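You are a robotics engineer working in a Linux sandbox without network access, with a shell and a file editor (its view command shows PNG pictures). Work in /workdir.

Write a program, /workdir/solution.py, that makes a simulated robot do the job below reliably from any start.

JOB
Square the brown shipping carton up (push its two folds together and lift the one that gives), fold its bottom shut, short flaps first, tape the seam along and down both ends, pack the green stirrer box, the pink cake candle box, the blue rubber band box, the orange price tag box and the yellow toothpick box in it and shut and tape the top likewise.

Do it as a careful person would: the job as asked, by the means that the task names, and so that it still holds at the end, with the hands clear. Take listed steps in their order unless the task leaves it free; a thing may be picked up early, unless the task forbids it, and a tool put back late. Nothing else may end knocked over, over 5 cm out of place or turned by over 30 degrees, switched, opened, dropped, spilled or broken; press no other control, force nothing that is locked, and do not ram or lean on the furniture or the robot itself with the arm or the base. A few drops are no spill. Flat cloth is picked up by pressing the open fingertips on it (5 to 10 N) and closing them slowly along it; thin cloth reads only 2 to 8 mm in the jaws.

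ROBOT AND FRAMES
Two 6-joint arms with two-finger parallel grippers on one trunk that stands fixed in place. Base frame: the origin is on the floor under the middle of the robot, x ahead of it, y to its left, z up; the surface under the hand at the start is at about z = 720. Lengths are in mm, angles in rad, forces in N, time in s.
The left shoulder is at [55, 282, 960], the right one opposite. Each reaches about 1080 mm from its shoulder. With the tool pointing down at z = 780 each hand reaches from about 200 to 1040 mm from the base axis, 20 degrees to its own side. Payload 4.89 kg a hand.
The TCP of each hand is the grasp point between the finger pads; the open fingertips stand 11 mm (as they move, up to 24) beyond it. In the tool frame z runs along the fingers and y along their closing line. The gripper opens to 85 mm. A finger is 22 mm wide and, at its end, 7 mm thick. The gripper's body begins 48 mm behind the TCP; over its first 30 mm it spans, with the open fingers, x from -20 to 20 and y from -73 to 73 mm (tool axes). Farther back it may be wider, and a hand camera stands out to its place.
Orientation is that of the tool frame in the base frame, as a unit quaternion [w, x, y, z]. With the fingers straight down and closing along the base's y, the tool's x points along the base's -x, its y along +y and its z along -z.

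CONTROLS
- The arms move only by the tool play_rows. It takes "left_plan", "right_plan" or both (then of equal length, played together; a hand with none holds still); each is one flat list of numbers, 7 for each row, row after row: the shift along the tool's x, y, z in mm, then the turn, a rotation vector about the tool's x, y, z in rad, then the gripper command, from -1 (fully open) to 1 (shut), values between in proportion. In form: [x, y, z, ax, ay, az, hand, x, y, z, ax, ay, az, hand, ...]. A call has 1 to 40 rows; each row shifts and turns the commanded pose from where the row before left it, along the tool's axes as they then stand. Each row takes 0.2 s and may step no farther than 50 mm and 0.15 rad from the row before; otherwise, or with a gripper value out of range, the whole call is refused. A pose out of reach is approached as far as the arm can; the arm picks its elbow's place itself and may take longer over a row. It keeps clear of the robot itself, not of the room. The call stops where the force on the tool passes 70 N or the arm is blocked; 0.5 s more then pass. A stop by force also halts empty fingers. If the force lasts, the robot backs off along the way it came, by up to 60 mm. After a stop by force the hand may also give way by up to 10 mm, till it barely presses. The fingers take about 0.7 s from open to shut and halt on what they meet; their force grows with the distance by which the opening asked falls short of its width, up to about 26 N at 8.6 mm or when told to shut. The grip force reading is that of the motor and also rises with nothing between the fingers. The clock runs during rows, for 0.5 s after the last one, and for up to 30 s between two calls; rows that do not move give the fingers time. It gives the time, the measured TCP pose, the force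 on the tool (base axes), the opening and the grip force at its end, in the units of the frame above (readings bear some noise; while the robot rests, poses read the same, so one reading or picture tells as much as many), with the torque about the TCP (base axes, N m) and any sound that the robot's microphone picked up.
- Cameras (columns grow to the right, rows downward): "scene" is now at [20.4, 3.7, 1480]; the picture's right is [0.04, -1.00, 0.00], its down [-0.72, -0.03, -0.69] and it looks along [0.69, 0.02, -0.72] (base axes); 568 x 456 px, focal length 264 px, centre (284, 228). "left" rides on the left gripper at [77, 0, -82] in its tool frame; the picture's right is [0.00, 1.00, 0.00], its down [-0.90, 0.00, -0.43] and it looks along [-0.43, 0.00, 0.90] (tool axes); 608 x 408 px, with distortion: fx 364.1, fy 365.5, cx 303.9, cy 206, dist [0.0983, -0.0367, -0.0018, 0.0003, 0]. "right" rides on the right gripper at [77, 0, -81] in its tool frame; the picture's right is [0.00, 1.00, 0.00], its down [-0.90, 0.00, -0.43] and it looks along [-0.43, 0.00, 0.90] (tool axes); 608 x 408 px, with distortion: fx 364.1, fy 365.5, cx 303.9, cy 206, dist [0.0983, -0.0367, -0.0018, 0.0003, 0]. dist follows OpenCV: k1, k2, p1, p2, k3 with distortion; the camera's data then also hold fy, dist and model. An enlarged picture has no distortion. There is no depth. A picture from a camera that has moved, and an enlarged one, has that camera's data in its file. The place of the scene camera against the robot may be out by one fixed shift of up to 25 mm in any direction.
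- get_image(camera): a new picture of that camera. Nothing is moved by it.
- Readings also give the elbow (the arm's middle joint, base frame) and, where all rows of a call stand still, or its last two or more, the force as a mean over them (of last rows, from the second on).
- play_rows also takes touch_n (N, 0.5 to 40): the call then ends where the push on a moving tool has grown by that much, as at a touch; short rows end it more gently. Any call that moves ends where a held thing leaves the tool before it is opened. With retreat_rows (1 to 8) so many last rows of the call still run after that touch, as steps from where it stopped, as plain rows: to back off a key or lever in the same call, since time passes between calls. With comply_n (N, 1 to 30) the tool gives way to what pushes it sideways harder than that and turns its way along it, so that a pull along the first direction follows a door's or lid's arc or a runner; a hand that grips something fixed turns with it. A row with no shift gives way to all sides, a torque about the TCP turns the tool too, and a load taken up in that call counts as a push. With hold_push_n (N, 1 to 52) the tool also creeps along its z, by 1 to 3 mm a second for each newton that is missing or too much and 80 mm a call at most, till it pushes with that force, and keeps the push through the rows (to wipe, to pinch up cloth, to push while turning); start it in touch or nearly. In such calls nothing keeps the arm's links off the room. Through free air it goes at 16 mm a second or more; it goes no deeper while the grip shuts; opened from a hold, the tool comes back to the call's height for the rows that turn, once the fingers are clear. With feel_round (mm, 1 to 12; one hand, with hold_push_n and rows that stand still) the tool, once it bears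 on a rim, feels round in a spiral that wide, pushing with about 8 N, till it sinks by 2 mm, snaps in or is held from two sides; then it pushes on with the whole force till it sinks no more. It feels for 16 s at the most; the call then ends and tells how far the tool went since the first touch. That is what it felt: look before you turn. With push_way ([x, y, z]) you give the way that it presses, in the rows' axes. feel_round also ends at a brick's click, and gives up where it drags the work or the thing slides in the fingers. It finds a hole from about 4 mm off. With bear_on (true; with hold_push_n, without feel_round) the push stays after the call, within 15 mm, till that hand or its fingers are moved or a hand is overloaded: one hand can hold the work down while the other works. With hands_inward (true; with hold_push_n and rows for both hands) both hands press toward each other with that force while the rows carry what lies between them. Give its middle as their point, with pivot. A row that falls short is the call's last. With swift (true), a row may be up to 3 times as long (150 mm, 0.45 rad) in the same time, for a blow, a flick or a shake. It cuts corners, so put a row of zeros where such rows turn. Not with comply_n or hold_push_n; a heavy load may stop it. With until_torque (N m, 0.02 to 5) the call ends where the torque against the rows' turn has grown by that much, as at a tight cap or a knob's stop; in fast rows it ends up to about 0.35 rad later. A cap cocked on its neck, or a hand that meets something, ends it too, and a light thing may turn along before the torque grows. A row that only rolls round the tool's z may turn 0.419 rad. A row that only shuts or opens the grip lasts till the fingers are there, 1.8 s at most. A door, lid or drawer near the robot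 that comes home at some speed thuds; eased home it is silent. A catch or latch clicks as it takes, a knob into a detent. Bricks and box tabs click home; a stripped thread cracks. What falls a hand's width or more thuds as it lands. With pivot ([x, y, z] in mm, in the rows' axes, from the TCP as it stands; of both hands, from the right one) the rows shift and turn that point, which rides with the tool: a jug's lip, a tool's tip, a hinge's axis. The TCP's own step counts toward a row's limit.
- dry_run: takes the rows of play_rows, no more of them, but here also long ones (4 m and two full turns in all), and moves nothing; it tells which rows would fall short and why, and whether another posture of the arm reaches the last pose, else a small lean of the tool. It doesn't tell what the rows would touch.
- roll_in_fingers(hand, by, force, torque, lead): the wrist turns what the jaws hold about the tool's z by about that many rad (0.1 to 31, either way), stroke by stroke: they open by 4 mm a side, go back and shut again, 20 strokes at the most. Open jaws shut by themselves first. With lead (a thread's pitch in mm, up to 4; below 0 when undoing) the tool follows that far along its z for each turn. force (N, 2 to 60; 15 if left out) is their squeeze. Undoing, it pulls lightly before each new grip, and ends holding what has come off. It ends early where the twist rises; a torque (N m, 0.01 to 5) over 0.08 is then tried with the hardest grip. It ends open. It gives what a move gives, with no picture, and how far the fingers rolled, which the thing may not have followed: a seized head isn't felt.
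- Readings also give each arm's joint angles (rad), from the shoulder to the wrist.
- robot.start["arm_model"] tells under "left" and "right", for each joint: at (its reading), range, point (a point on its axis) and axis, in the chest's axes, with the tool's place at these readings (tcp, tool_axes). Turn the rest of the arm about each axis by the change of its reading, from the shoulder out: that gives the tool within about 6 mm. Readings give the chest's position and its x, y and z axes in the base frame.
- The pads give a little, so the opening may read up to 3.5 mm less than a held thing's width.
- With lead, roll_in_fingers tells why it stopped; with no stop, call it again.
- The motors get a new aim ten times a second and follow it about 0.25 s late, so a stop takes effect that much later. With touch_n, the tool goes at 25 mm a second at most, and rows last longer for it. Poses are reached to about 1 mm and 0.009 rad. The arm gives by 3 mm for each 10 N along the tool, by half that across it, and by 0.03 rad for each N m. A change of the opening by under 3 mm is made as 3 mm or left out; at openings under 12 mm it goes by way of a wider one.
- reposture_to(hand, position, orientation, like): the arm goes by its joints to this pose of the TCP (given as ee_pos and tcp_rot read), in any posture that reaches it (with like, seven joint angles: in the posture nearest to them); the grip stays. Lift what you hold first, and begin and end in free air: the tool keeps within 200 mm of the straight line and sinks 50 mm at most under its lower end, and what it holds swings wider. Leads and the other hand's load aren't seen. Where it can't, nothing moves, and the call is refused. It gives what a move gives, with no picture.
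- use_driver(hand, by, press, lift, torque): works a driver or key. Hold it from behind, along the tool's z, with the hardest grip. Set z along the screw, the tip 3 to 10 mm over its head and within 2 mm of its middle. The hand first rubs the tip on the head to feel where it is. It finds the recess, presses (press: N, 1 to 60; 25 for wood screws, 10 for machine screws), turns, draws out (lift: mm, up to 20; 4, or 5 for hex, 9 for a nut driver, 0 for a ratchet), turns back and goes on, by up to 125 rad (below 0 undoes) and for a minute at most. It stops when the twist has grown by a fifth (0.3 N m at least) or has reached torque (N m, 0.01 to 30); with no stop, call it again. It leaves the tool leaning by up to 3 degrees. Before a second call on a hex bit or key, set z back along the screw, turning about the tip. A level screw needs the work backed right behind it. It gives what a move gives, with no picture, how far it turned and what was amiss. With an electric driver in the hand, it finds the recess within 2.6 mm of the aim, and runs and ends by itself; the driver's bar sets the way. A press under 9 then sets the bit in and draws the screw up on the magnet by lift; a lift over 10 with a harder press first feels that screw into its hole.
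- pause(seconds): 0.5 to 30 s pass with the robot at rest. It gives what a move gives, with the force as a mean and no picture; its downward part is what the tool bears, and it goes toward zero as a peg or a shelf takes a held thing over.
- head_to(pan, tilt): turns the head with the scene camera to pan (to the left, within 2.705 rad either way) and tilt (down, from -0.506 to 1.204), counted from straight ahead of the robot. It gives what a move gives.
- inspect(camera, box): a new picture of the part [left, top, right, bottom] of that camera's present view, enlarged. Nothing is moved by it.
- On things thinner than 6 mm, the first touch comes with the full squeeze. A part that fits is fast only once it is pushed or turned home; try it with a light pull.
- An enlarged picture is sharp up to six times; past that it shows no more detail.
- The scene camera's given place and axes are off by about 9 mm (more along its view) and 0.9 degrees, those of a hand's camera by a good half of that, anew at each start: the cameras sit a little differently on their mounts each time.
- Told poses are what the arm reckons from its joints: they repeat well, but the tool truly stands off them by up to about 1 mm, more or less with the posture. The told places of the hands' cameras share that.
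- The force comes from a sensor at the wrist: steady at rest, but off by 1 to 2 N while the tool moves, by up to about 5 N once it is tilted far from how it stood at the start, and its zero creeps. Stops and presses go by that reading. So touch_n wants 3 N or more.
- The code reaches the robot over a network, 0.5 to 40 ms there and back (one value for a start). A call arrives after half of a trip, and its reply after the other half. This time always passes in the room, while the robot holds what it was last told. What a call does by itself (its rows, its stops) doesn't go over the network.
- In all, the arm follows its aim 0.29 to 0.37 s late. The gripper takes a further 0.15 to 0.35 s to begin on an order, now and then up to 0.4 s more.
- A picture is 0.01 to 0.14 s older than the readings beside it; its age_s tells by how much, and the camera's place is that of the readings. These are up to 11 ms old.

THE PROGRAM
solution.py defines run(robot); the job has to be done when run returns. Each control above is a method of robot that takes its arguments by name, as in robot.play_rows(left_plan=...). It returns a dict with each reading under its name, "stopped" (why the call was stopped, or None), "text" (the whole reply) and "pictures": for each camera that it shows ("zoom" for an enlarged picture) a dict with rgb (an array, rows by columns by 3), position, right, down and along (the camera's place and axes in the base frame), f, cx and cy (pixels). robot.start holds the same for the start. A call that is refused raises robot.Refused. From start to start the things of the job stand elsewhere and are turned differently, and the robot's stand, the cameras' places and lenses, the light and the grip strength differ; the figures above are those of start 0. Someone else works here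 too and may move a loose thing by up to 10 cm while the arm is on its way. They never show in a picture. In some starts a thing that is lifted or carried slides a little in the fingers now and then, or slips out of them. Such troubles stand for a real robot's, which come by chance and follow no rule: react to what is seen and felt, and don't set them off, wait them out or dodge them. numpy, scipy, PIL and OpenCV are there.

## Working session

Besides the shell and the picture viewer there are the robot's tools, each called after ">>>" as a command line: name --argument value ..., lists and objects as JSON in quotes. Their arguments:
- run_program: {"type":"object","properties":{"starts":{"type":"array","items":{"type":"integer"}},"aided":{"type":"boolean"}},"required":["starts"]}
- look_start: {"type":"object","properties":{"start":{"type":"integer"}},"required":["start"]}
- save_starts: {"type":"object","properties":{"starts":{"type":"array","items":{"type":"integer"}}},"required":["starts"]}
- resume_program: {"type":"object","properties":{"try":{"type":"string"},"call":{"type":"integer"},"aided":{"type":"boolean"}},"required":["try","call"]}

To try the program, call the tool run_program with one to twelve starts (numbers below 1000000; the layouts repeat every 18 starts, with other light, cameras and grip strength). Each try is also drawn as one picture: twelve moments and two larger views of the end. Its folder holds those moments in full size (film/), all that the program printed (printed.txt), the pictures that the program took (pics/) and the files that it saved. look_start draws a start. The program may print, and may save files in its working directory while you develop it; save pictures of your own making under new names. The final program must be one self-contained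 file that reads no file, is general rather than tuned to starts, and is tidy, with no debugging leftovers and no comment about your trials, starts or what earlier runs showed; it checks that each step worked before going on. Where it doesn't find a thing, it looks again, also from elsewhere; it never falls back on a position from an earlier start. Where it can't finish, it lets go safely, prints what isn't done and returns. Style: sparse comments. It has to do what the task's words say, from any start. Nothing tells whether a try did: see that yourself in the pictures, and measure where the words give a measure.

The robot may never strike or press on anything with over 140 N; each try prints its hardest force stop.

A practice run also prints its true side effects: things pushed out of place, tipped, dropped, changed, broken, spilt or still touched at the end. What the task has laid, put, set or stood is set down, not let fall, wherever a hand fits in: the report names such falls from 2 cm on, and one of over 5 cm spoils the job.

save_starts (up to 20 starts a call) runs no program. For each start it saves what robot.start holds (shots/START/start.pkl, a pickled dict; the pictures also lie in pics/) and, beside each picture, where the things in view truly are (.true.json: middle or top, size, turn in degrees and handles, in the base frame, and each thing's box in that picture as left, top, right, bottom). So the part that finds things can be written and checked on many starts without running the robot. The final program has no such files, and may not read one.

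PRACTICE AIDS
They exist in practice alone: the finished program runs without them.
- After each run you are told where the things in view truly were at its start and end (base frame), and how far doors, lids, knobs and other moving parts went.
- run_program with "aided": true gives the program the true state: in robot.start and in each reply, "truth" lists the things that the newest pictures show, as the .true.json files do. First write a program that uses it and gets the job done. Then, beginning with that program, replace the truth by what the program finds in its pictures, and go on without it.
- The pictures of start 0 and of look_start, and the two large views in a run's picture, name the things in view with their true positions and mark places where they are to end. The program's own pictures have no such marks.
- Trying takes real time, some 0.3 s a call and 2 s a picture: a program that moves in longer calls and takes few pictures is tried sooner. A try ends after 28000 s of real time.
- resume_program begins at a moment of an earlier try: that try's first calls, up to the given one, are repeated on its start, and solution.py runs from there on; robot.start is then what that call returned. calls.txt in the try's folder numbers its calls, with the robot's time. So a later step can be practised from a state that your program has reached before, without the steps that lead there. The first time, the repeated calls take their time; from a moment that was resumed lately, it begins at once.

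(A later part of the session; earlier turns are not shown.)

View /tmp/all.png

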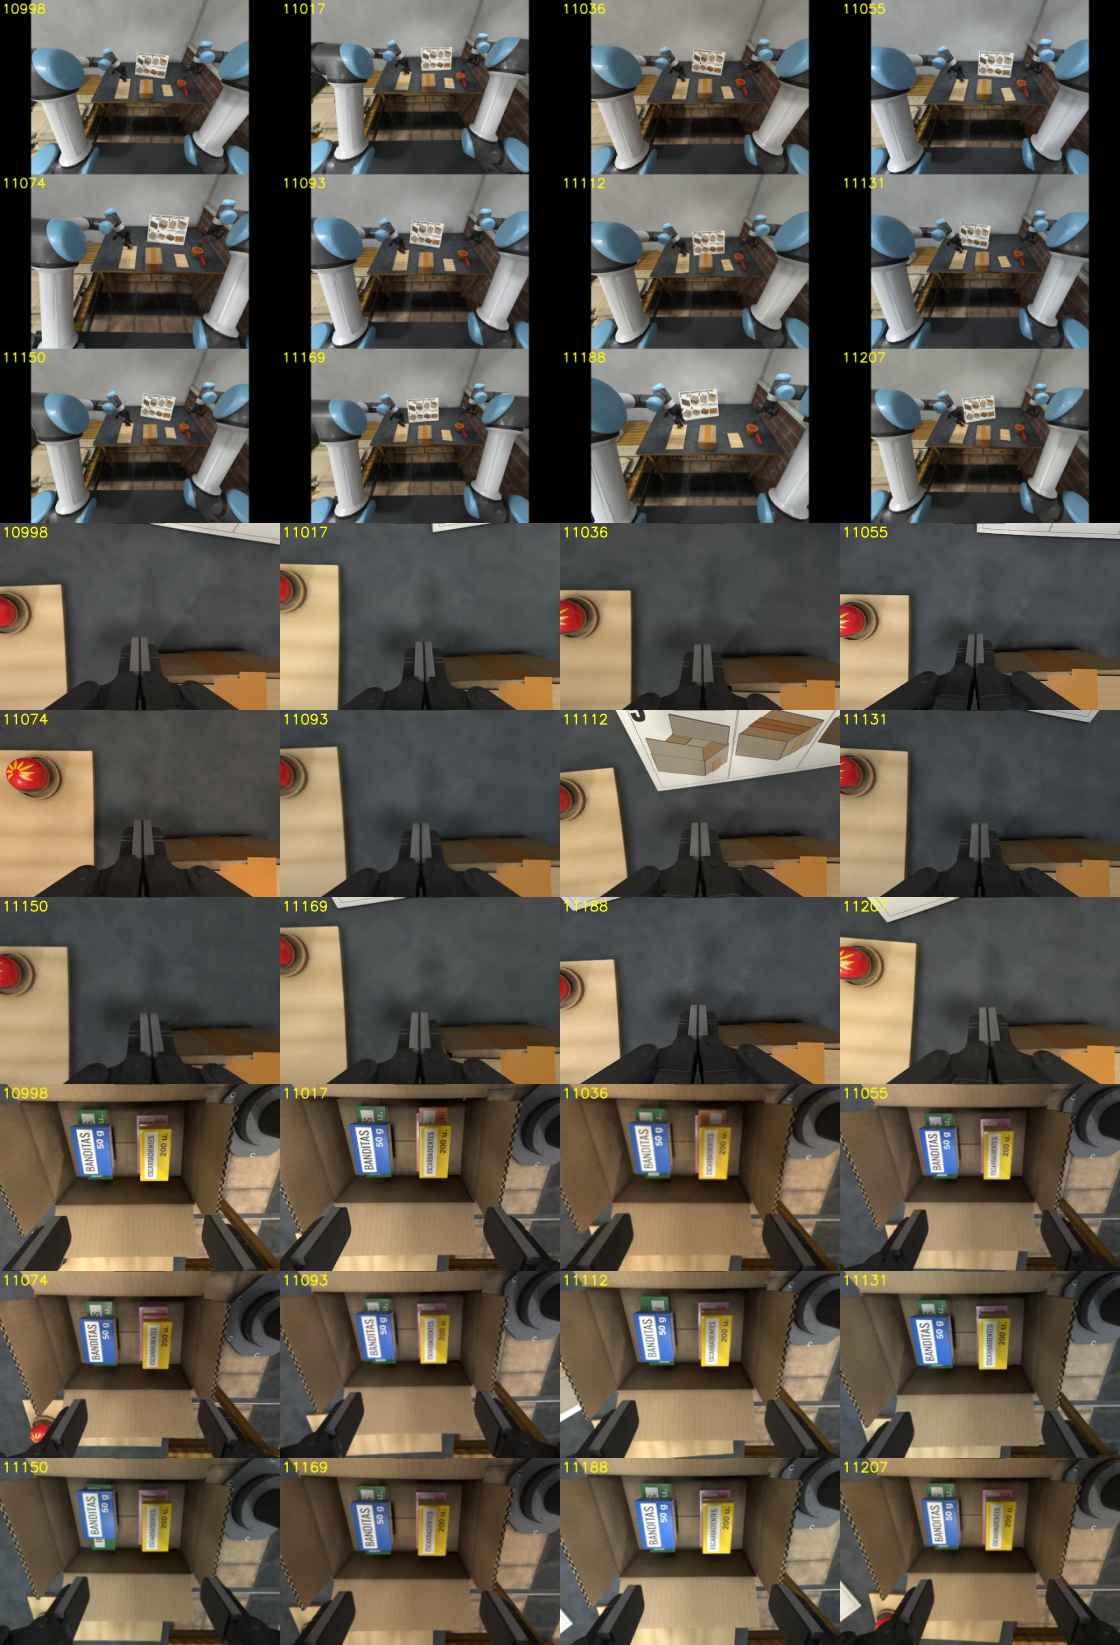

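```bash
cd /workdir && python3 - <<'E'
import glob,re,os
def seq(d):
    out=[]
    for l in open(d+'/calls.txt'):
        p=l.split()
        out.append((int(p[0]),float(p[1]),p[3]))
    return out
for s in ('083_start11150','083_start11036','083_start11169','082_start10492'):
    d='runs/'+s
    q=seq(d)
    c={'play_rows':'.','pause':'p','get_image':'G','inspect':'Z','head_to':'h','dry_run':'d'}
    t=''.join(c.get(k,'?') for _,_,k in q)
    print(s)
    for i in range(0,len(t),100): print('  %3d %4.0fs %s'%(i+1,q[i][1],t[i:i+100]))
E
ls runs/083_start11150; ls runs/083_start11150/pics | tr '\n' ' ' | sed 's/\.png//g; s/[0-9]*_[a-z]*\.json //g'
```

```text
083_start11150
    1    1s hpG.ZZZ.pGG.pGG.pGGZZ.ZZ...ZZ.ZZ...................p...Z.......Z...................pGG.pG.pG.......p
  101  163s Z.........pG.pGd.pGd.pGd.pGd.pGd.............pG.pG.......pZ...............pG..................ZZ.pG.
  201  331s .........pG.Z......Z........Z....ZZ..pG.....Z.pG.....pG.Z..pG.....Z.pG.....pG.Z..pG...pG.pG...pG....
  301  481s .pG...pG.....pG.....Z.pG.....pG.Z..pG.....Z.pG.....pG.Z..pG.....Z.pG.....pG.Z..p.Z..................
  401  650s ..pGG.pG.pG.......pZ...............pG...................ZZ.pG.........pG
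083_start11036
    1    1s hpG.ZZZ.pGG.pGG.pGGZZ.ZZ.....ZZ.ZZ...ZZ.ZZ...................p...Z........Z...................pGG.pG
  101  152s .pG.......pZ...............pG...................ZZ.pG.........pG.Z.......Z........Z....ZZ..pG.....Z.
  201  308s pG.....pG.Z..pG.....Z.pG.....pG.Z..pG.pG.....Z.pG.....pG.Z.pGGZ...pG.....Z.pG......pG..pGGZ.Z.pGGZ..
  301  466s .pG.....Z.pG.....pG.Z..pG.....Z.pG.....pG.Z..p.Z...................pGG.pG.pG.......pZ...............
  401  626s pG...................ZZ.pG.........pG
083_start11169
    1    1s hpG.ZZZ.pGG.pGG.pGGZZ.ZZ...ZZ.ZZ...ZZ.ZZ...................p...Z.......Z..................pGG.pG.pG.
  101  153s ......pZ..............pG..................ZZ.pG.........pG.Z......Z.......Z....ZZ..pG.....Z.pG.....p
  201  311s G.Z..pG.....Z.pG.....pG.Z..pG.....Z.pG.....pG.Z..pG.....Z.pG.....pG.Z..pG.....Z.pG.....pG.Z..p.Z....
  301  467s ...............pGG.pG.pG.......pZ...............pG.................ZZ.pG.........pG
082_start10492
    1    1s hpG.ZZZ.pGG.pGG.pGGZZ.ZZ...ZZ.ZZ...ZZ.ZZ...................p...Z........Z...................pGG.pG.p
  101  156s G.......pZ..............pG...................ZZ.pG..........pG.Z......Z........Z....ZZ..pG.....Z.pG.
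  201  322s ....pG.Z..pG.....Z.pG.....pG.Z..pG.....Z.pG.....pG.Z.pGGZ...pG.....pG.pG.....Z.pG.....pG.Z..pG.....Z
  301  480s .pG.....pG.Z..p.Z...................pGG.pG.pG.......pZ................pG..................ZZ.pG.....
  401  654s ....pG
calls.txt
film
film.png
pics
printed.txt
solution.py
000_left 000_right 000_scene 003_scene 005_zoom 006_zoom 007_zoom 011_left 012_right 016_left 017_right 020_left 021_right 022_zoom 024_zoom 026_zoom 027_zoom 032_zoom 033_zoom 036_zoom 037_zoom 067_zoom 078_zoom 105_left 106_right 109_right 113_right 123_zoom 136_right 139_right 143_right 148_right 152_right 157_right 176_right 179_right 189_zoom 207_left 229_zoom 230_zoom 233_left 246_right 248_zoom 256_zoom 266_zoom 271_zoom 272_zoom 276_left 283_zoom 286_left 293_left 296_zoom 300_left 306_zoom 309_left 317_left 319_zoom 323_right 328_right 331_right 337_right 344_right 349_right 357_right 363_zoom 366_right 374_right 376_zoom 380_left 386_zoom 389_left 397_left 399_zoom 403_right 409_zoom 412_right 420_right 422_zoom 427_zoom 451_left 452_right 455_right 458_right 467_zoom 485_left 506_zoom 507_zoom 510_left 521_right 
```

```bash
cd /workdir && python3 - <<'E'
import cv2,numpy as np
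d='runs/083_start11150/pics/'
names=['109_right','113_right','123_zoom','136_right','139_right','143_right','148_right','152_right','157_right','176_right','179_right','189_zoom','323_right','328_right','331_right','337_right','344_right','349_right','357_right','366_right']
ims=[]
for n in names:
    im=cv2.resize(cv2.imread(d+n+'.png'),(280,188),interpolation=cv2.INTER_AREA); cv2.putText(im,n,(4,16),0,0.5,(0,255,255),1); ims.append(im)
cv2.imwrite('/tmp/m.png',np.vstack([np.hstack(ims[i:i+4]) for i in range(0,len(ims),4)]))
d='runs/083_start11036/pics/'
import os
print(' '.join(n[:-4] for n in sorted(os.listdir(d)) if n.endswith('png')))
d='runs/082_start10492/pics/'
print(' '.join(n[:-4] for n in sorted(os.listdir(d)) if n.endswith('png')))
E
sed -n 90,135p runs/083_start11150/calls.txt | tr '\n' ';'
```

```text
000_left 000_right 000_scene 003_scene 005_zoom 006_zoom 007_zoom 011_left 012_right 015_left 016_right 020_left 021_right 022_zoom 024_zoom 026_zoom 027_zoom 035_zoom 036_zoom 038_zoom 039_zoom 044_zoom 045_zoom 048_zoom 049_zoom 079_zoom 091_zoom 117_left 118_right 122_right 125_right 135_zoom 155_left 178_zoom 179_zoom 182_left 195_right 197_zoom 206_zoom 216_zoom 222_zoom 223_zoom 227_left 233_zoom 237_left 244_left 246_zoom 251_left 257_zoom 260_left 268_left 270_zoom 274_right 278_right 284_zoom 287_right 295_right 297_zoom 300_left 301_right 302_zoom 307_left 314_zoom 317_left 326_left 330_left 331_right 332_zoom 335_zoom 338_left 339_right 340_zoom 345_left 351_zoom 355_left 362_left 364_zoom 368_right 375_zoom 378_right 385_right 387_zoom 393_zoom 415_left 416_right 419_right 422_right 432_zoom 450_left 470_zoom 471_zoom 475_left 486_right
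000_left 000_right 000_scene 003_scene 005_zoom 006_zoom 007_zoom 011_left 012_right 015_left 016_right 020_left 021_right 022_zoom 024_zoom 026_zoom 027_zoom 032_zoom 033_zoom 036_zoom 037_zoom 041_zoom 042_zoom 045_zoom 046_zoom 077_zoom 089_zoom 115_left 116_right 120_right 123_right 134_zoom 152_left 175_zoom 176_zoom 179_left 193_right 195_zoom 203_zoom 213_zoom 219_zoom 220_zoom 224_left 230_zoom 234_left 241_left 244_zoom 248_left 254_zoom 257_left 265_left 267_zoom 271_right 278_zoom 281_right 288_right 291_zoom 294_left 295_right 296_zoom 302_left 309_left 312_left 319_zoom 322_left 329_left 331_zoom 336_right 342_zoom 345_right 353_right 355_zoom 360_zoom 383_left 384_right 387_right 390_right 399_zoom 418_left 438_zoom 439_zoom 442_left 454_right
90 148.9 s play_rows;91 149.9 s pause;92 150.0 s get_image;93 151.1 s play_rows;94 153.8 s play_rows;95 155.5 s play_rows;96 156.6 s play_rows;97 157.8 s play_rows;98 161.5 s play_rows;99 162.4 s play_rows;100 163.4 s pause;101 163.4 s inspect;102 164.4 s play_rows;103 166.4 s play_rows;104 168.7 s play_rows;105 170.4 s play_rows;106 171.7 s play_rows;107 172.8 s play_rows;108 173.9 s play_rows;109 175.0 s play_rows;110 177.7 s play_rows;111 178.7 s pause;112 178.7 s get_image;113 182.2 s play_rows;114 183.3 s pause;115 183.3 s get_image;116 183.7 s dry_run;117 185.4 s play_rows;118 186.4 s pause;119 186.4 s get_image;120 186.4 s dry_run;121 188.9 s play_rows;122 189.9 s pause;123 190.0 s get_image;124 193.3 s dry_run;125 195.8 s play_rows;126 196.8 s pause;127 196.9 s get_image;128 196.9 s dry_run;129 199.4 s play_rows;130 200.4 s pause;131 200.4 s get_image;132 204.4 s dry_run;133 209.7 s play_rows;134 214.8 s play_rows;135 217.4 s play_rows;
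```

View /tmp/m.png

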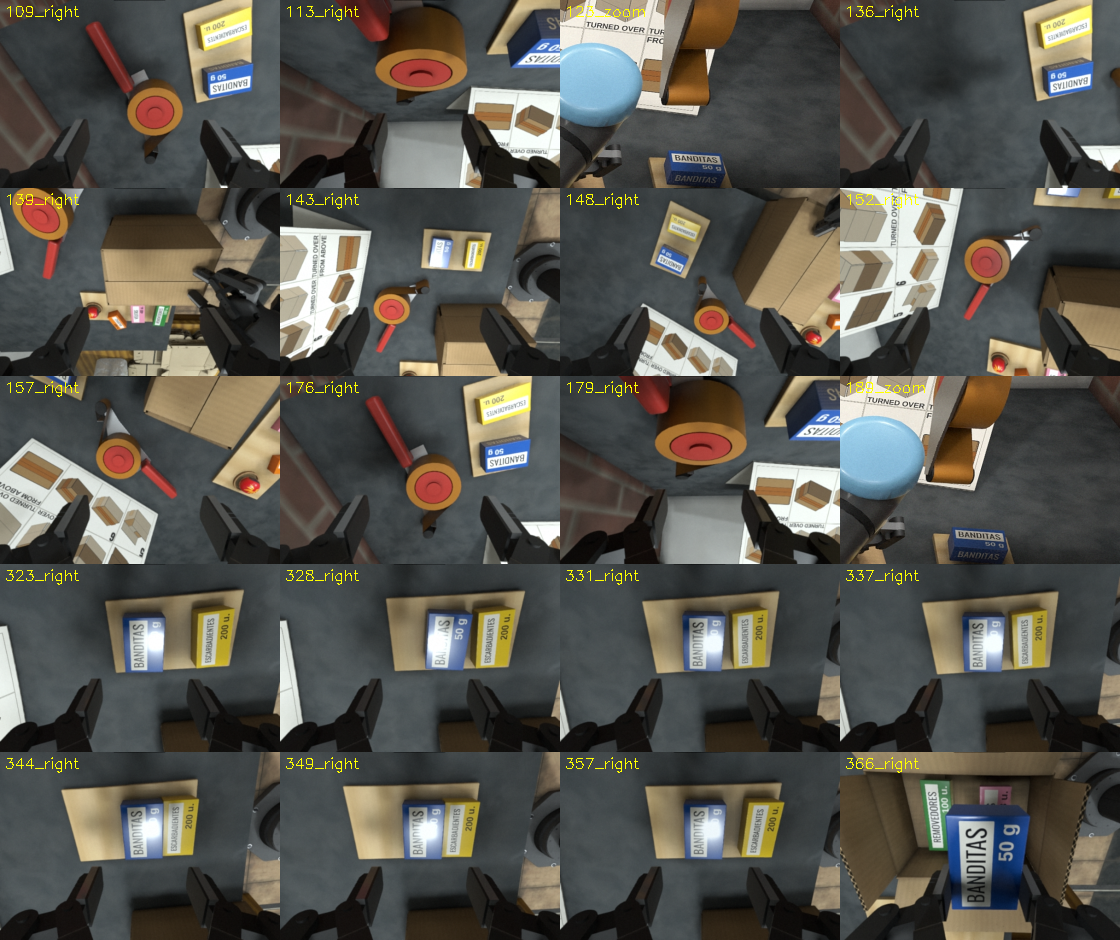

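```bash
cd /workdir && python3 - <<'E'
import cv2,numpy as np
L=[('083_start11036',n) for n in ['270_zoom','274_right','278_right','295_right','307_left','317_left','326_left','330_left','335_zoom','338_left','345_left','362_left']]+[('082_start10492',n) for n in ['288_right','291_zoom','294_left','302_left','309_left','312_left','322_left','329_left']]
ims=[]
for d,n in L:
    im=cv2.resize(cv2.imread('runs/%s/pics/%s.png'%(d,n)),(280,188),interpolation=cv2.INTER_AREA); cv2.putText(im,d[-5:]+' '+n,(4,16),0,0.5,(0,255,255),1); ims.append(im)
cv2.imwrite('/tmp/m.png',np.vstack([np.hstack(ims[i:i+4]) for i in range(0,len(ims),4)]))
E
```

```text
(no output)
```

View /tmp/m.png

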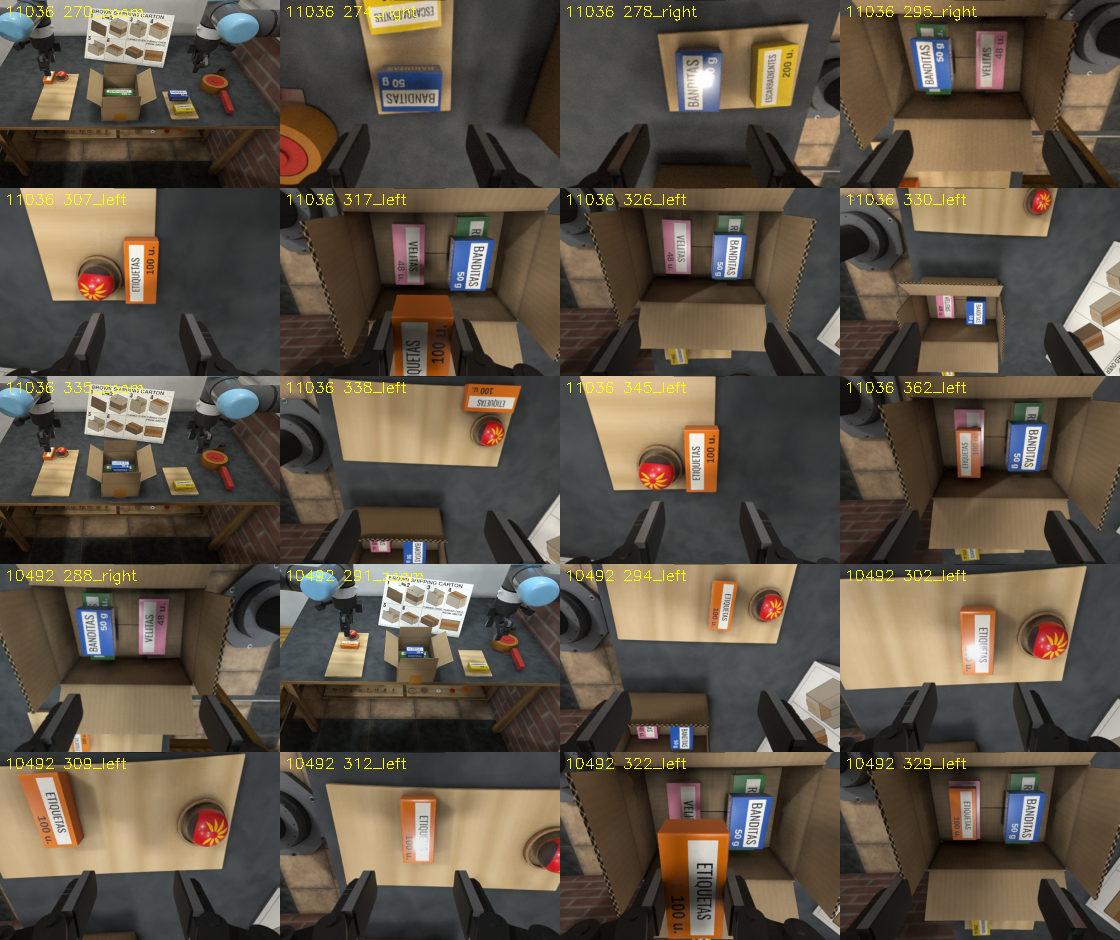

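>>> run_program --starts '[204871,318906,427553,531118,640027,752289,863410,970352,150663,289004,395117,476830]'

```text
start 204871: the program ran to its end; ended at 613 s after 392 calls; force stops 0; side effects: none; picture: runs/084_start204871/film.png
truly, at the start (base frame, mm): brown shipping carton middle [792.0, 17.0, 722.0], turned -99.0 degrees; green stirrer box middle [725.0, 222.0, 747.0], turned -92.0 degrees; brown shipping carton inside top [748.0, 24.0, 793.0], turned -99.0 degrees; pink cake candle box middle [810.0, 222.0, 745.0], turned -86.0 degrees; blue rubber band box middle [840.0, -330.0, 749.0], turned -95.0 degrees; orange price tag box middle [897.0, 265.0, 746.0], turned -80.0 degrees; yellow toothpick box middle [750.0, -327.0, 747.0], turned -89.0 degrees; brown shipping carton right bottom flap middle [682.0, -142.0, 724.0], turned to -0.0 degrees (shut 90.0, open 0.0); brown shipping carton back bottom flap middle [684.0, -107.0, 731.0], turned to 0.0 degrees (shut 90.0, open 0.0); long goods board middle [850.0, 222.0, 730.0], turned -90.0 degrees; brown shipping carton back wall middle [769.0, -121.0, 731.0], turned to 178.0 degrees (shut 90.0, open 0.0); brown shipping carton left bottom flap middle [716.0, 65.0, 728.0], turned to 0.0 degrees (shut 90.0, open 0.0); short goods board middle [798.0, -329.0, 726.0], turned -92.0 degrees; rubber ball middle [975.0, 222.0, 754.0], turned -90.0 degrees; brown shipping carton left wall middle [797.0, 52.0, 728.0], turned to 2.0 degrees (shut 90.0, open 0.0); brown shipping carton back top flap middle [854.0, -135.0, 731.0], turned to 0.0 degrees (shut 90.0, open 0.0)
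truly, at the end (base frame, mm): brown shipping carton middle [754.0, 7.0, 772.0], turned -3.0 degrees; brown shipping carton front top flap middle [752.0, -29.0, 823.0], turned to 90.3 degrees (shut 90.0, open 0.0); red tape gun middle [854.0, -497.0, 749.0], turned -7.0 degrees; brown shipping carton left top flap middle [682.0, -59.0, 819.0], turned to 90.0 degrees (shut 90.0, open 0.0); long goods board middle [850.0, 222.0, 730.0], turned -90.0 degrees; brown shipping carton right top flap middle [824.0, -70.0, 819.0], turned to 90.0 degrees (shut 90.0, open 0.0); brown shipping carton back top flap middle [754.0, -101.0, 823.0], turned to 90.2 degrees (shut 90.0, open 0.0); brown shipping carton front bottom flap middle [752.0, -29.0, 722.0], turned to 90.0 degrees (shut 90.0, open 0.0); short goods board middle [798.0, -329.0, 726.0], turned -92.0 degrees; brown shipping carton left wall middle [646.0, -59.0, 772.0], turned to 87.3 degrees (shut 90.0, open 0.0); brown shipping carton right wall middle [860.0, -71.0, 772.0], turned to 87.3 degrees (shut 90.0, open 0.0); rubber ball middle [975.0, 222.0, 754.0], turned -90.0 degrees; brown shipping carton left bottom flap middle [682.0, -59.0, 725.0], turned to 89.7 degrees (shut 90.0, open 0.0); brown shipping carton back wall middle [752.0, -137.0, 772.0], turned to 92.7 degrees (shut 90.0, open 0.0)
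truly, parts that move: brown shipping carton right bottom flap turns from 90 (shut) to 0 (open) degrees: -0 at the start, -0 to 92.2 on the way, 89.7 at the end; brown shipping carton back bottom flap turns from 90 (shut) to 0 (open) degrees: 0 at the start, 0 to 90.4 on the way, 90 at the end; brown shipping carton back wall turns from 90 (shut) to 0 (open) degrees: 178 at the start, 45 to 178 on the way, 92.7 at the end; brown shipping carton left bottom flap turns from 90 (shut) to 0 (open) degrees: 0 at the start, 0 to 91.8 on the way, 89.7 at the end; brown shipping carton left wall turns from 90 (shut) to 0 (open) degrees: 2 at the start, 2 to 135 on the way, 87.3 at the end; brown shipping carton back top flap turns from 90 (shut) to 0 (open) degrees: 0 at the start, -95.6 to 90.3 on the way, 90.2 at the end; brown shipping carton front bottom flap turns from 90 (shut) to 0 (open) degrees: 0 at the start, 0 to 90.3 on the way, 90 at the end; brown shipping carton left top flap turns from 90 (shut) to 0 (open) degrees: 0 at the start, 0 to 90.4 on the way, 90 at the end
The carton is packed, shut and taped.

start 318906: the program ran to its end; ended at 619 s after 392 calls; force stops 0; side effects: none; picture: runs/084_start318906/film.png
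truly, at the start (base frame, mm): brown shipping carton middle [739.0, 10.0, 722.0], turned -96.0 degrees; green stirrer box middle [625.0, 222.0, 747.0], turned -92.0 degrees; brown shipping carton inside top [695.0, 14.0, 793.0], turned -96.0 degrees; pink cake candle box middle [710.0, 222.0, 745.0], turned -86.0 degrees; blue rubber band box middle [755.0, -306.0, 749.0], turned -96.0 degrees; orange price tag box middle [792.0, 222.0, 746.0], turned -93.0 degrees; yellow toothpick box middle [665.0, -302.0, 747.0], turned -90.0 degrees; short goods board middle [713.0, -304.0, 726.0], turned -93.0 degrees; brown shipping carton right bottom flap middle [640.0, -156.0, 724.0], turned to -0.0 degrees (shut 90.0, open 0.0); brown shipping carton right wall middle [722.0, -165.0, 724.0], turned to 2.0 degrees (shut 90.0, open 0.0); brown shipping carton back bottom flap middle [640.0, -121.0, 731.0], turned to 0.0 degrees (shut 90.0, open 0.0); brown shipping carton back wall middle [726.0, -129.0, 731.0], turned to 178.0 degrees (shut 90.0, open 0.0); brown shipping carton right top flap middle [804.0, -172.0, 724.0], turned to -0.0 degrees (shut 90.0, open 0.0); long goods board middle [750.0, 222.0, 730.0], turned -90.0 degrees; brown shipping carton back top flap middle [812.0, -138.0, 731.0], turned to 0.0 degrees (shut 90.0, open 0.0); brown shipping carton left bottom flap middle [661.0, 53.0, 728.0], turned to 0.0 degrees (shut 90.0, open 0.0)
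truly, at the end (base frame, mm): brown shipping carton middle [696.0, 23.0, 772.0], turned -4.0 degrees; green stirrer box middle [742.0, -50.0, 742.0], turned -94.0 degrees; brown shipping carton front top flap middle [693.0, -13.0, 823.0], turned to 90.3 degrees (shut 90.0, open 0.0); long goods board middle [750.0, 222.0, 730.0], turned -90.0 degrees; red tape gun middle [764.0, -492.0, 749.0], turned -7.0 degrees; brown shipping carton left top flap middle [623.0, -43.0, 819.0], turned to 90.0 degrees (shut 90.0, open 0.0); brown shipping carton right top flap middle [765.0, -55.0, 819.0], turned to 90.0 degrees (shut 90.0, open 0.0); rubber ball middle [875.0, 222.0, 754.0], turned -90.0 degrees; brown shipping carton back top flap middle [695.0, -86.0, 823.0], turned to 90.1 degrees (shut 90.0, open 0.0); brown shipping carton left wall middle [588.0, -43.0, 772.0], turned to 87.3 degrees (shut 90.0, open 0.0); short goods board middle [713.0, -304.0, 726.0], turned -93.0 degrees; brown shipping carton right wall middle [801.0, -56.0, 772.0], turned to 87.3 degrees (shut 90.0, open 0.0); brown shipping carton left bottom flap middle [623.0, -43.0, 725.0], turned to 89.7 degrees (shut 90.0, open 0.0); brown shipping carton back wall middle [693.0, -121.0, 772.0], turned to 92.7 degrees (shut 90.0, open 0.0)
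truly, parts that move: brown shipping carton right bottom flap turns from 90 (shut) to 0 (open) degrees: -0 at the start, -0 to 91.3 on the way, 89.7 at the end; brown shipping carton right wall turns from 90 (shut) to 0 (open) degrees: 2 at the start, 2 to 134.2 on the way, 87.3 at the end; brown shipping carton back bottom flap turns from 90 (shut) to 0 (open) degrees: 0 at the start, 0 to 90.4 on the way, 90 at the end; brown shipping carton back wall turns from 90 (shut) to 0 (open) degrees: 178 at the start, 45.8 to 178 on the way, 92.7 at the end; brown shipping carton right top flap turns from 90 (shut) to 0 (open) degrees: -0 at the start, -0 to 91 on the way, 90 at the end; brown shipping carton back top flap turns from 90 (shut) to 0 (open) degrees: 0 at the start, -96.8 to 90.3 on the way, 90.1 at the end; brown shipping carton left bottom flap turns from 90 (shut) to 0 (open) degrees: 0 at the start, 0 to 92.5 on the way, 89.7 at the end; brown shipping carton left wall turns from 90 (shut) to 0 (open) degrees: 2 at the start, 2 to 134.2 on the way, 87.3 at the end
The carton is packed, shut and taped.

start 427553: the program ran to its end; ended at 638 s after 397 calls; force stops 0; side effects: none; picture: runs/084_start427553/film.png
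truly, at the start (base frame, mm): brown shipping carton middle [769.0, -8.0, 722.0], turned -84.0 degrees; green stirrer box middle [673.0, 216.0, 747.0], turned -90.0 degrees; brown shipping carton inside top [725.0, -12.0, 793.0], turned -84.0 degrees; pink cake candle box middle [758.0, 218.0, 745.0], turned -84.0 degrees; blue rubber band box middle [805.0, -317.0, 749.0], turned -92.0 degrees; orange price tag box middle [840.0, 221.0, 746.0], turned -91.0 degrees; yellow toothpick box middle [715.0, -319.0, 747.0], turned -86.0 degrees; long goods board middle [798.0, 220.0, 730.0], turned -88.0 degrees; brown shipping carton back bottom flap middle [698.0, -156.0, 731.0], turned to 0.0 degrees (shut 90.0, open 0.0); rubber ball middle [923.0, 224.0, 754.0], turned -88.0 degrees; short goods board middle [763.0, -318.0, 726.0], turned -89.0 degrees; brown shipping carton back wall middle [784.0, -147.0, 731.0], turned to 178.0 degrees (shut 90.0, open 0.0); brown shipping carton front bottom flap middle [683.0, -17.0, 722.0], turned to 0.0 degrees (shut 90.0, open 0.0); brown shipping carton left bottom flap middle [683.0, 19.0, 728.0], turned to 0.0 degrees (shut 90.0, open 0.0); brown shipping carton back top flap middle [870.0, -138.0, 731.0], turned to 0.0 degrees (shut 90.0, open 0.0); brown shipping carton left wall middle [765.0, 27.0, 728.0], turned to 2.0 degrees (shut 90.0, open 0.0)
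truly, at the end (base frame, mm): brown shipping carton middle [710.0, 14.0, 772.0], turned -5.0 degrees; brown shipping carton front top flap middle [707.0, -21.0, 823.0], turned to 90.3 degrees (shut 90.0, open 0.0); red tape gun middle [813.0, -498.0, 749.0], turned -5.0 degrees; long goods board middle [798.0, 220.0, 730.0], turned -88.0 degrees; brown shipping carton left top flap middle [636.0, -50.0, 819.0], turned to 90.0 degrees (shut 90.0, open 0.0); brown shipping carton right top flap middle [778.0, -65.0, 819.0], turned to 90.0 degrees (shut 90.0, open 0.0); brown shipping carton back top flap middle [707.0, -94.0, 823.0], turned to 90.2 degrees (shut 90.0, open 0.0); brown shipping carton front bottom flap middle [707.0, -21.0, 722.0], turned to 90.0 degrees (shut 90.0, open 0.0); brown shipping carton left wall middle [601.0, -49.0, 772.0], turned to 87.3 degrees (shut 90.0, open 0.0); short goods board middle [763.0, -318.0, 726.0], turned -89.0 degrees; brown shipping carton right wall middle [814.0, -66.0, 772.0], turned to 87.3 degrees (shut 90.0, open 0.0); rubber ball middle [923.0, 224.0, 754.0], turned -88.0 degrees; brown shipping carton left bottom flap middle [636.0, -50.0, 725.0], turned to 89.7 degrees (shut 90.0, open 0.0); brown shipping carton back wall middle [705.0, -129.0, 772.0], turned to 92.7 degrees (shut 90.0, open 0.0)
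truly, parts that move: brown shipping carton back bottom flap turns from 90 (shut) to 0 (open) degrees: 0 at the start, 0 to 90.4 on the way, 90 at the end; brown shipping carton back wall turns from 90 (shut) to 0 (open) degrees: 178 at the start, 45.4 to 178 on the way, 92.7 at the end; brown shipping carton front bottom flap turns from 90 (shut) to 0 (open) degrees: 0 at the start, 0 to 90.3 on the way, 90 at the end; brown shipping carton left bottom flap turns from 90 (shut) to 0 (open) degrees: 0 at the start, 0 to 93.1 on the way, 89.7 at the end; brown shipping carton back top flap turns from 90 (shut) to 0 (open) degrees: 0 at the start, -94.7 to 90.4 on the way, 90.2 at the end; brown shipping carton left wall turns from 90 (shut) to 0 (open) degrees: 2 at the start, 2 to 134.6 on the way, 87.3 at the end; brown shipping carton right bottom flap turns from 90 (shut) to 0 (open) degrees: -0 at the start, -0 to 92.2 on the way, 89.7 at the end; brown shipping carton left top flap turns from 90 (shut) to 0 (open) degrees: 0 at the start, 0 to 92.1 on the way, 90 at the end
The carton is packed, shut and taped.

start 531118: the program ran to its end; ended at 629 s after 401 calls; force stops 0; side effects: none; picture: runs/084_start531118/film.png
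truly, at the start (base frame, mm): brown shipping carton middle [731.0, 14.0, 722.0], turned -99.0 degrees; green stirrer box middle [626.0, 227.0, 747.0], turned -93.0 degrees; brown shipping carton inside top [687.0, 21.0, 793.0], turned -99.0 degrees; pink cake candle box middle [711.0, 225.0, 745.0], turned -87.0 degrees; blue rubber band box middle [735.0, -312.0, 749.0], turned -92.0 degrees; orange price tag box middle [793.0, 223.0, 746.0], turned -94.0 degrees; yellow toothpick box middle [645.0, -313.0, 747.0], turned -86.0 degrees; long goods board middle [751.0, 224.0, 730.0], turned -91.0 degrees; brown shipping carton left bottom flap middle [655.0, 62.0, 728.0], turned to 0.0 degrees (shut 90.0, open 0.0); brown shipping carton front bottom flap middle [645.0, 28.0, 722.0], turned to 0.0 degrees (shut 90.0, open 0.0); brown shipping carton left wall middle [736.0, 49.0, 728.0], turned to 2.0 degrees (shut 90.0, open 0.0); rubber ball middle [876.0, 221.0, 754.0], turned -91.0 degrees; brown shipping carton back bottom flap middle [624.0, -111.0, 731.0], turned to 0.0 degrees (shut 90.0, open 0.0); brown shipping carton back wall middle [709.0, -124.0, 731.0], turned to 178.0 degrees (shut 90.0, open 0.0); short goods board middle [693.0, -313.0, 726.0], turned -89.0 degrees; brown shipping carton left top flap middle [818.0, 36.0, 728.0], turned to 0.0 degrees (shut 90.0, open 0.0)
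truly, at the end (base frame, mm): brown shipping carton middle [691.0, 19.0, 772.0], turned -3.0 degrees; brown shipping carton front top flap middle [689.0, -17.0, 823.0], turned to 90.3 degrees (shut 90.0, open 0.0); long goods board middle [751.0, 224.0, 730.0], turned -91.0 degrees; red tape gun middle [772.0, -504.0, 749.0], turned -4.0 degrees; brown shipping carton left top flap middle [620.0, -48.0, 819.0], turned to 90.0 degrees (shut 90.0, open 0.0); brown shipping carton right top flap middle [762.0, -58.0, 819.0], turned to 90.0 degrees (shut 90.0, open 0.0); brown shipping carton back top flap middle [692.0, -89.0, 823.0], turned to 90.2 degrees (shut 90.0, open 0.0); rubber ball middle [876.0, 221.0, 754.0], turned -91.0 degrees; brown shipping carton left wall middle [584.0, -48.0, 772.0], turned to 87.3 degrees (shut 90.0, open 0.0); brown shipping carton right wall middle [797.0, -58.0, 772.0], turned to 87.3 degrees (shut 90.0, open 0.0); short goods board middle [693.0, -313.0, 726.0], turned -89.0 degrees; brown shipping carton left bottom flap middle [620.0, -48.0, 725.0], turned to 89.7 degrees (shut 90.0, open 0.0); brown shipping carton back wall middle [690.0, -125.0, 772.0], turned to 92.7 degrees (shut 90.0, open 0.0)
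truly, parts that move: brown shipping carton left bottom flap turns from 90 (shut) to 0 (open) degrees: 0 at the start, 0 to 94 on the way, 89.7 at the end; brown shipping carton front bottom flap turns from 90 (shut) to 0 (open) degrees: 0 at the start, 0 to 90.3 on the way, 90 at the end; brown shipping carton left wall turns from 90 (shut) to 0 (open) degrees: 2 at the start, 2 to 134.8 on the way, 87.3 at the end; brown shipping carton back bottom flap turns from 90 (shut) to 0 (open) degrees: 0 at the start, 0 to 90.4 on the way, 90 at the end; brown shipping carton back wall turns from 90 (shut) to 0 (open) degrees: 178 at the start, 45.2 to 178 on the way, 92.7 at the end; brown shipping carton left top flap turns from 90 (shut) to 0 (open) degrees: 0 at the start, 0 to 90 on the way, 90 at the end; brown shipping carton right bottom flap turns from 90 (shut) to 0 (open) degrees: -0 at the start, -0 to 90.6 on the way, 89.7 at the end; brown shipping carton right wall turns from 90 (shut) to 0 (open) degrees: 2 at the start, 2 to 134.8 on the way, 87.3 at the end
The carton is packed, shut and taped.

start 640027: the program ran to its end; ended at 623 s after 386 calls; force stops 0; side effects: none; picture: runs/084_start640027/film.png
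truly, at the start (base frame, mm): brown shipping carton middle [808.0, -48.0, 722.0], turned -91.0 degrees; green stirrer box middle [722.0, 189.0, 747.0], turned -95.0 degrees; brown shipping carton inside top [764.0, -47.0, 793.0], turned -91.0 degrees; pink cake candle box middle [807.0, 184.0, 745.0], turned -89.0 degrees; blue rubber band box middle [836.0, -373.0, 749.0], turned -100.0 degrees; orange price tag box middle [950.0, 115.0, 746.0], turned 2.0 degrees; yellow toothpick box middle [747.0, -362.0, 747.0], turned -94.0 degrees; brown shipping carton right bottom flap middle [723.0, -222.0, 724.0], turned to -0.0 degrees (shut 90.0, open 0.0); brown shipping carton back bottom flap middle [719.0, -186.0, 731.0], turned to 0.0 degrees (shut 90.0, open 0.0); short goods board middle [795.0, -368.0, 726.0], turned -97.0 degrees; brown shipping carton back wall middle [806.0, -188.0, 731.0], turned to 178.0 degrees (shut 90.0, open 0.0); brown shipping carton left bottom flap middle [727.0, -11.0, 728.0], turned to 0.0 degrees (shut 90.0, open 0.0); brown shipping carton front bottom flap middle [722.0, -47.0, 722.0], turned to 0.0 degrees (shut 90.0, open 0.0); brown shipping carton back top flap middle [892.0, -190.0, 731.0], turned to 0.0 degrees (shut 90.0, open 0.0); red tape gun middle [843.0, -517.0, 749.0], turned 3.0 degrees; long goods board middle [846.0, 181.0, 730.0], turned -93.0 degrees
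truly, at the end (base frame, mm): brown shipping carton middle [754.0, -31.0, 772.0], turned -2.0 degrees; green stirrer box middle [801.0, -104.0, 742.0], turned -92.0 degrees; brown shipping carton front top flap middle [752.0, -67.0, 823.0], turned to 90.3 degrees (shut 90.0, open 0.0); red tape gun middle [845.0, -528.0, 749.0], turned -8.0 degrees; brown shipping carton left top flap middle [683.0, -98.0, 819.0], turned to 90.0 degrees (shut 90.0, open 0.0); long goods board middle [846.0, 181.0, 730.0], turned -93.0 degrees; brown shipping carton right top flap middle [825.0, -107.0, 819.0], turned to 90.0 degrees (shut 90.0, open 0.0); brown shipping carton back top flap middle [755.0, -139.0, 823.0], turned to 90.2 degrees (shut 90.0, open 0.0); short goods board middle [795.0, -368.0, 726.0], turned -97.0 degrees; brown shipping carton front bottom flap middle [752.0, -67.0, 722.0], turned to 90.0 degrees (shut 90.0, open 0.0); brown shipping carton left wall middle [647.0, -98.0, 772.0], turned to 87.3 degrees (shut 90.0, open 0.0); brown shipping carton right wall middle [860.0, -107.0, 772.0], turned to 87.3 degrees (shut 90.0, open 0.0); rubber ball middle [971.0, 174.0, 754.0], turned -93.0 degrees; brown shipping carton back wall middle [754.0, -175.0, 772.0], turned to 92.7 degrees (shut 90.0, open 0.0)
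truly, parts that move: brown shipping carton right bottom flap turns from 90 (shut) to 0 (open) degrees: -0 at the start, -0 to 91.8 on the way, 89.7 at the end; brown shipping carton back bottom flap turns from 90 (shut) to 0 (open) degrees: 0 at the start, 0 to 90.4 on the way, 90 at the end; brown shipping carton back wall turns from 90 (shut) to 0 (open) degrees: 178 at the start, 45.7 to 178 on the way, 92.7 at the end; brown shipping carton left bottom flap turns from 90 (shut) to 0 (open) degrees: 0 at the start, 0 to 93.3 on the way, 89.7 at the end; brown shipping carton front bottom flap turns from 90 (shut) to 0 (open) degrees: 0 at the start, 0 to 90.3 on the way, 90 at the end; brown shipping carton back top flap turns from 90 (shut) to 0 (open) degrees: 0 at the start, -97.7 to 90.3 on the way, 90.2 at the end; brown shipping carton left wall turns from 90 (shut) to 0 (open) degrees: 2 at the start, 2 to 134.3 on the way, 87.3 at the end; brown shipping carton left top flap turns from 90 (shut) to 0 (open) degrees: 0 at the start, 0 to 90.1 on the way, 90 at the end
The carton is packed, shut and taped.

start 752289: the program ran to its end; ended at 595 s after 384 calls; force stops 0; side effects: none; picture: runs/084_start752289/film.png
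truly, at the start (base frame, mm): brown shipping carton middle [762.0, -97.0, 722.0], turned -96.0 degrees; green stirrer box middle [609.0, 152.0, 747.0], turned -104.0 degrees; brown shipping carton inside top [718.0, -93.0, 793.0], turned -96.0 degrees; pink cake candle box middle [707.0, 113.0, 745.0], turned -88.0 degrees; blue rubber band box middle [745.0, -402.0, 749.0], turned -95.0 degrees; orange price tag box middle [789.0, 110.0, 746.0], turned -95.0 degrees; yellow toothpick box middle [655.0, -398.0, 747.0], turned -89.0 degrees; long goods board middle [747.0, 112.0, 730.0], turned -92.0 degrees; rubber ball middle [872.0, 107.0, 754.0], turned -92.0 degrees; brown shipping carton left bottom flap middle [684.0, -54.0, 728.0], turned to 0.0 degrees (shut 90.0, open 0.0); brown shipping carton left wall middle [766.0, -62.0, 728.0], turned to 2.0 degrees (shut 90.0, open 0.0); brown shipping carton front bottom flap middle [677.0, -89.0, 722.0], turned to 0.0 degrees (shut 90.0, open 0.0); brown shipping carton left top flap middle [848.0, -71.0, 728.0], turned to 0.0 degrees (shut 90.0, open 0.0); brown shipping carton front top flap middle [848.0, -106.0, 722.0], turned to 0.0 degrees (shut 90.0, open 0.0)
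truly, at the end (base frame, mm): brown shipping carton middle [693.0, -44.0, 772.0], turned -3.0 degrees; green stirrer box middle [739.0, -117.0, 742.0], turned -93.0 degrees; brown shipping carton front top flap middle [691.0, -79.0, 823.0], turned to 90.3 degrees (shut 90.0, open 0.0); long goods board middle [747.0, 112.0, 730.0], turned -92.0 degrees; red tape gun middle [768.0, -587.0, 749.0], turned -6.0 degrees; brown shipping carton left top flap middle [621.0, -110.0, 819.0], turned to 90.0 degrees (shut 90.0, open 0.0); brown shipping carton right top flap middle [763.0, -121.0, 819.0], turned to 90.0 degrees (shut 90.0, open 0.0); rubber ball middle [872.0, 107.0, 754.0], turned -92.0 degrees; brown shipping carton back top flap middle [693.0, -152.0, 823.0], turned to 90.2 degrees (shut 90.0, open 0.0); brown shipping carton front bottom flap middle [691.0, -79.0, 722.0], turned to 90.0 degrees (shut 90.0, open 0.0); brown shipping carton left wall middle [585.0, -109.0, 772.0], turned to 87.3 degrees (shut 90.0, open 0.0); short goods board middle [703.0, -401.0, 726.0], turned -92.0 degrees; brown shipping carton right wall middle [798.0, -122.0, 772.0], turned to 87.3 degrees (shut 90.0, open 0.0); brown shipping carton back wall middle [691.0, -187.0, 772.0], turned to 92.7 degrees (shut 90.0, open 0.0)
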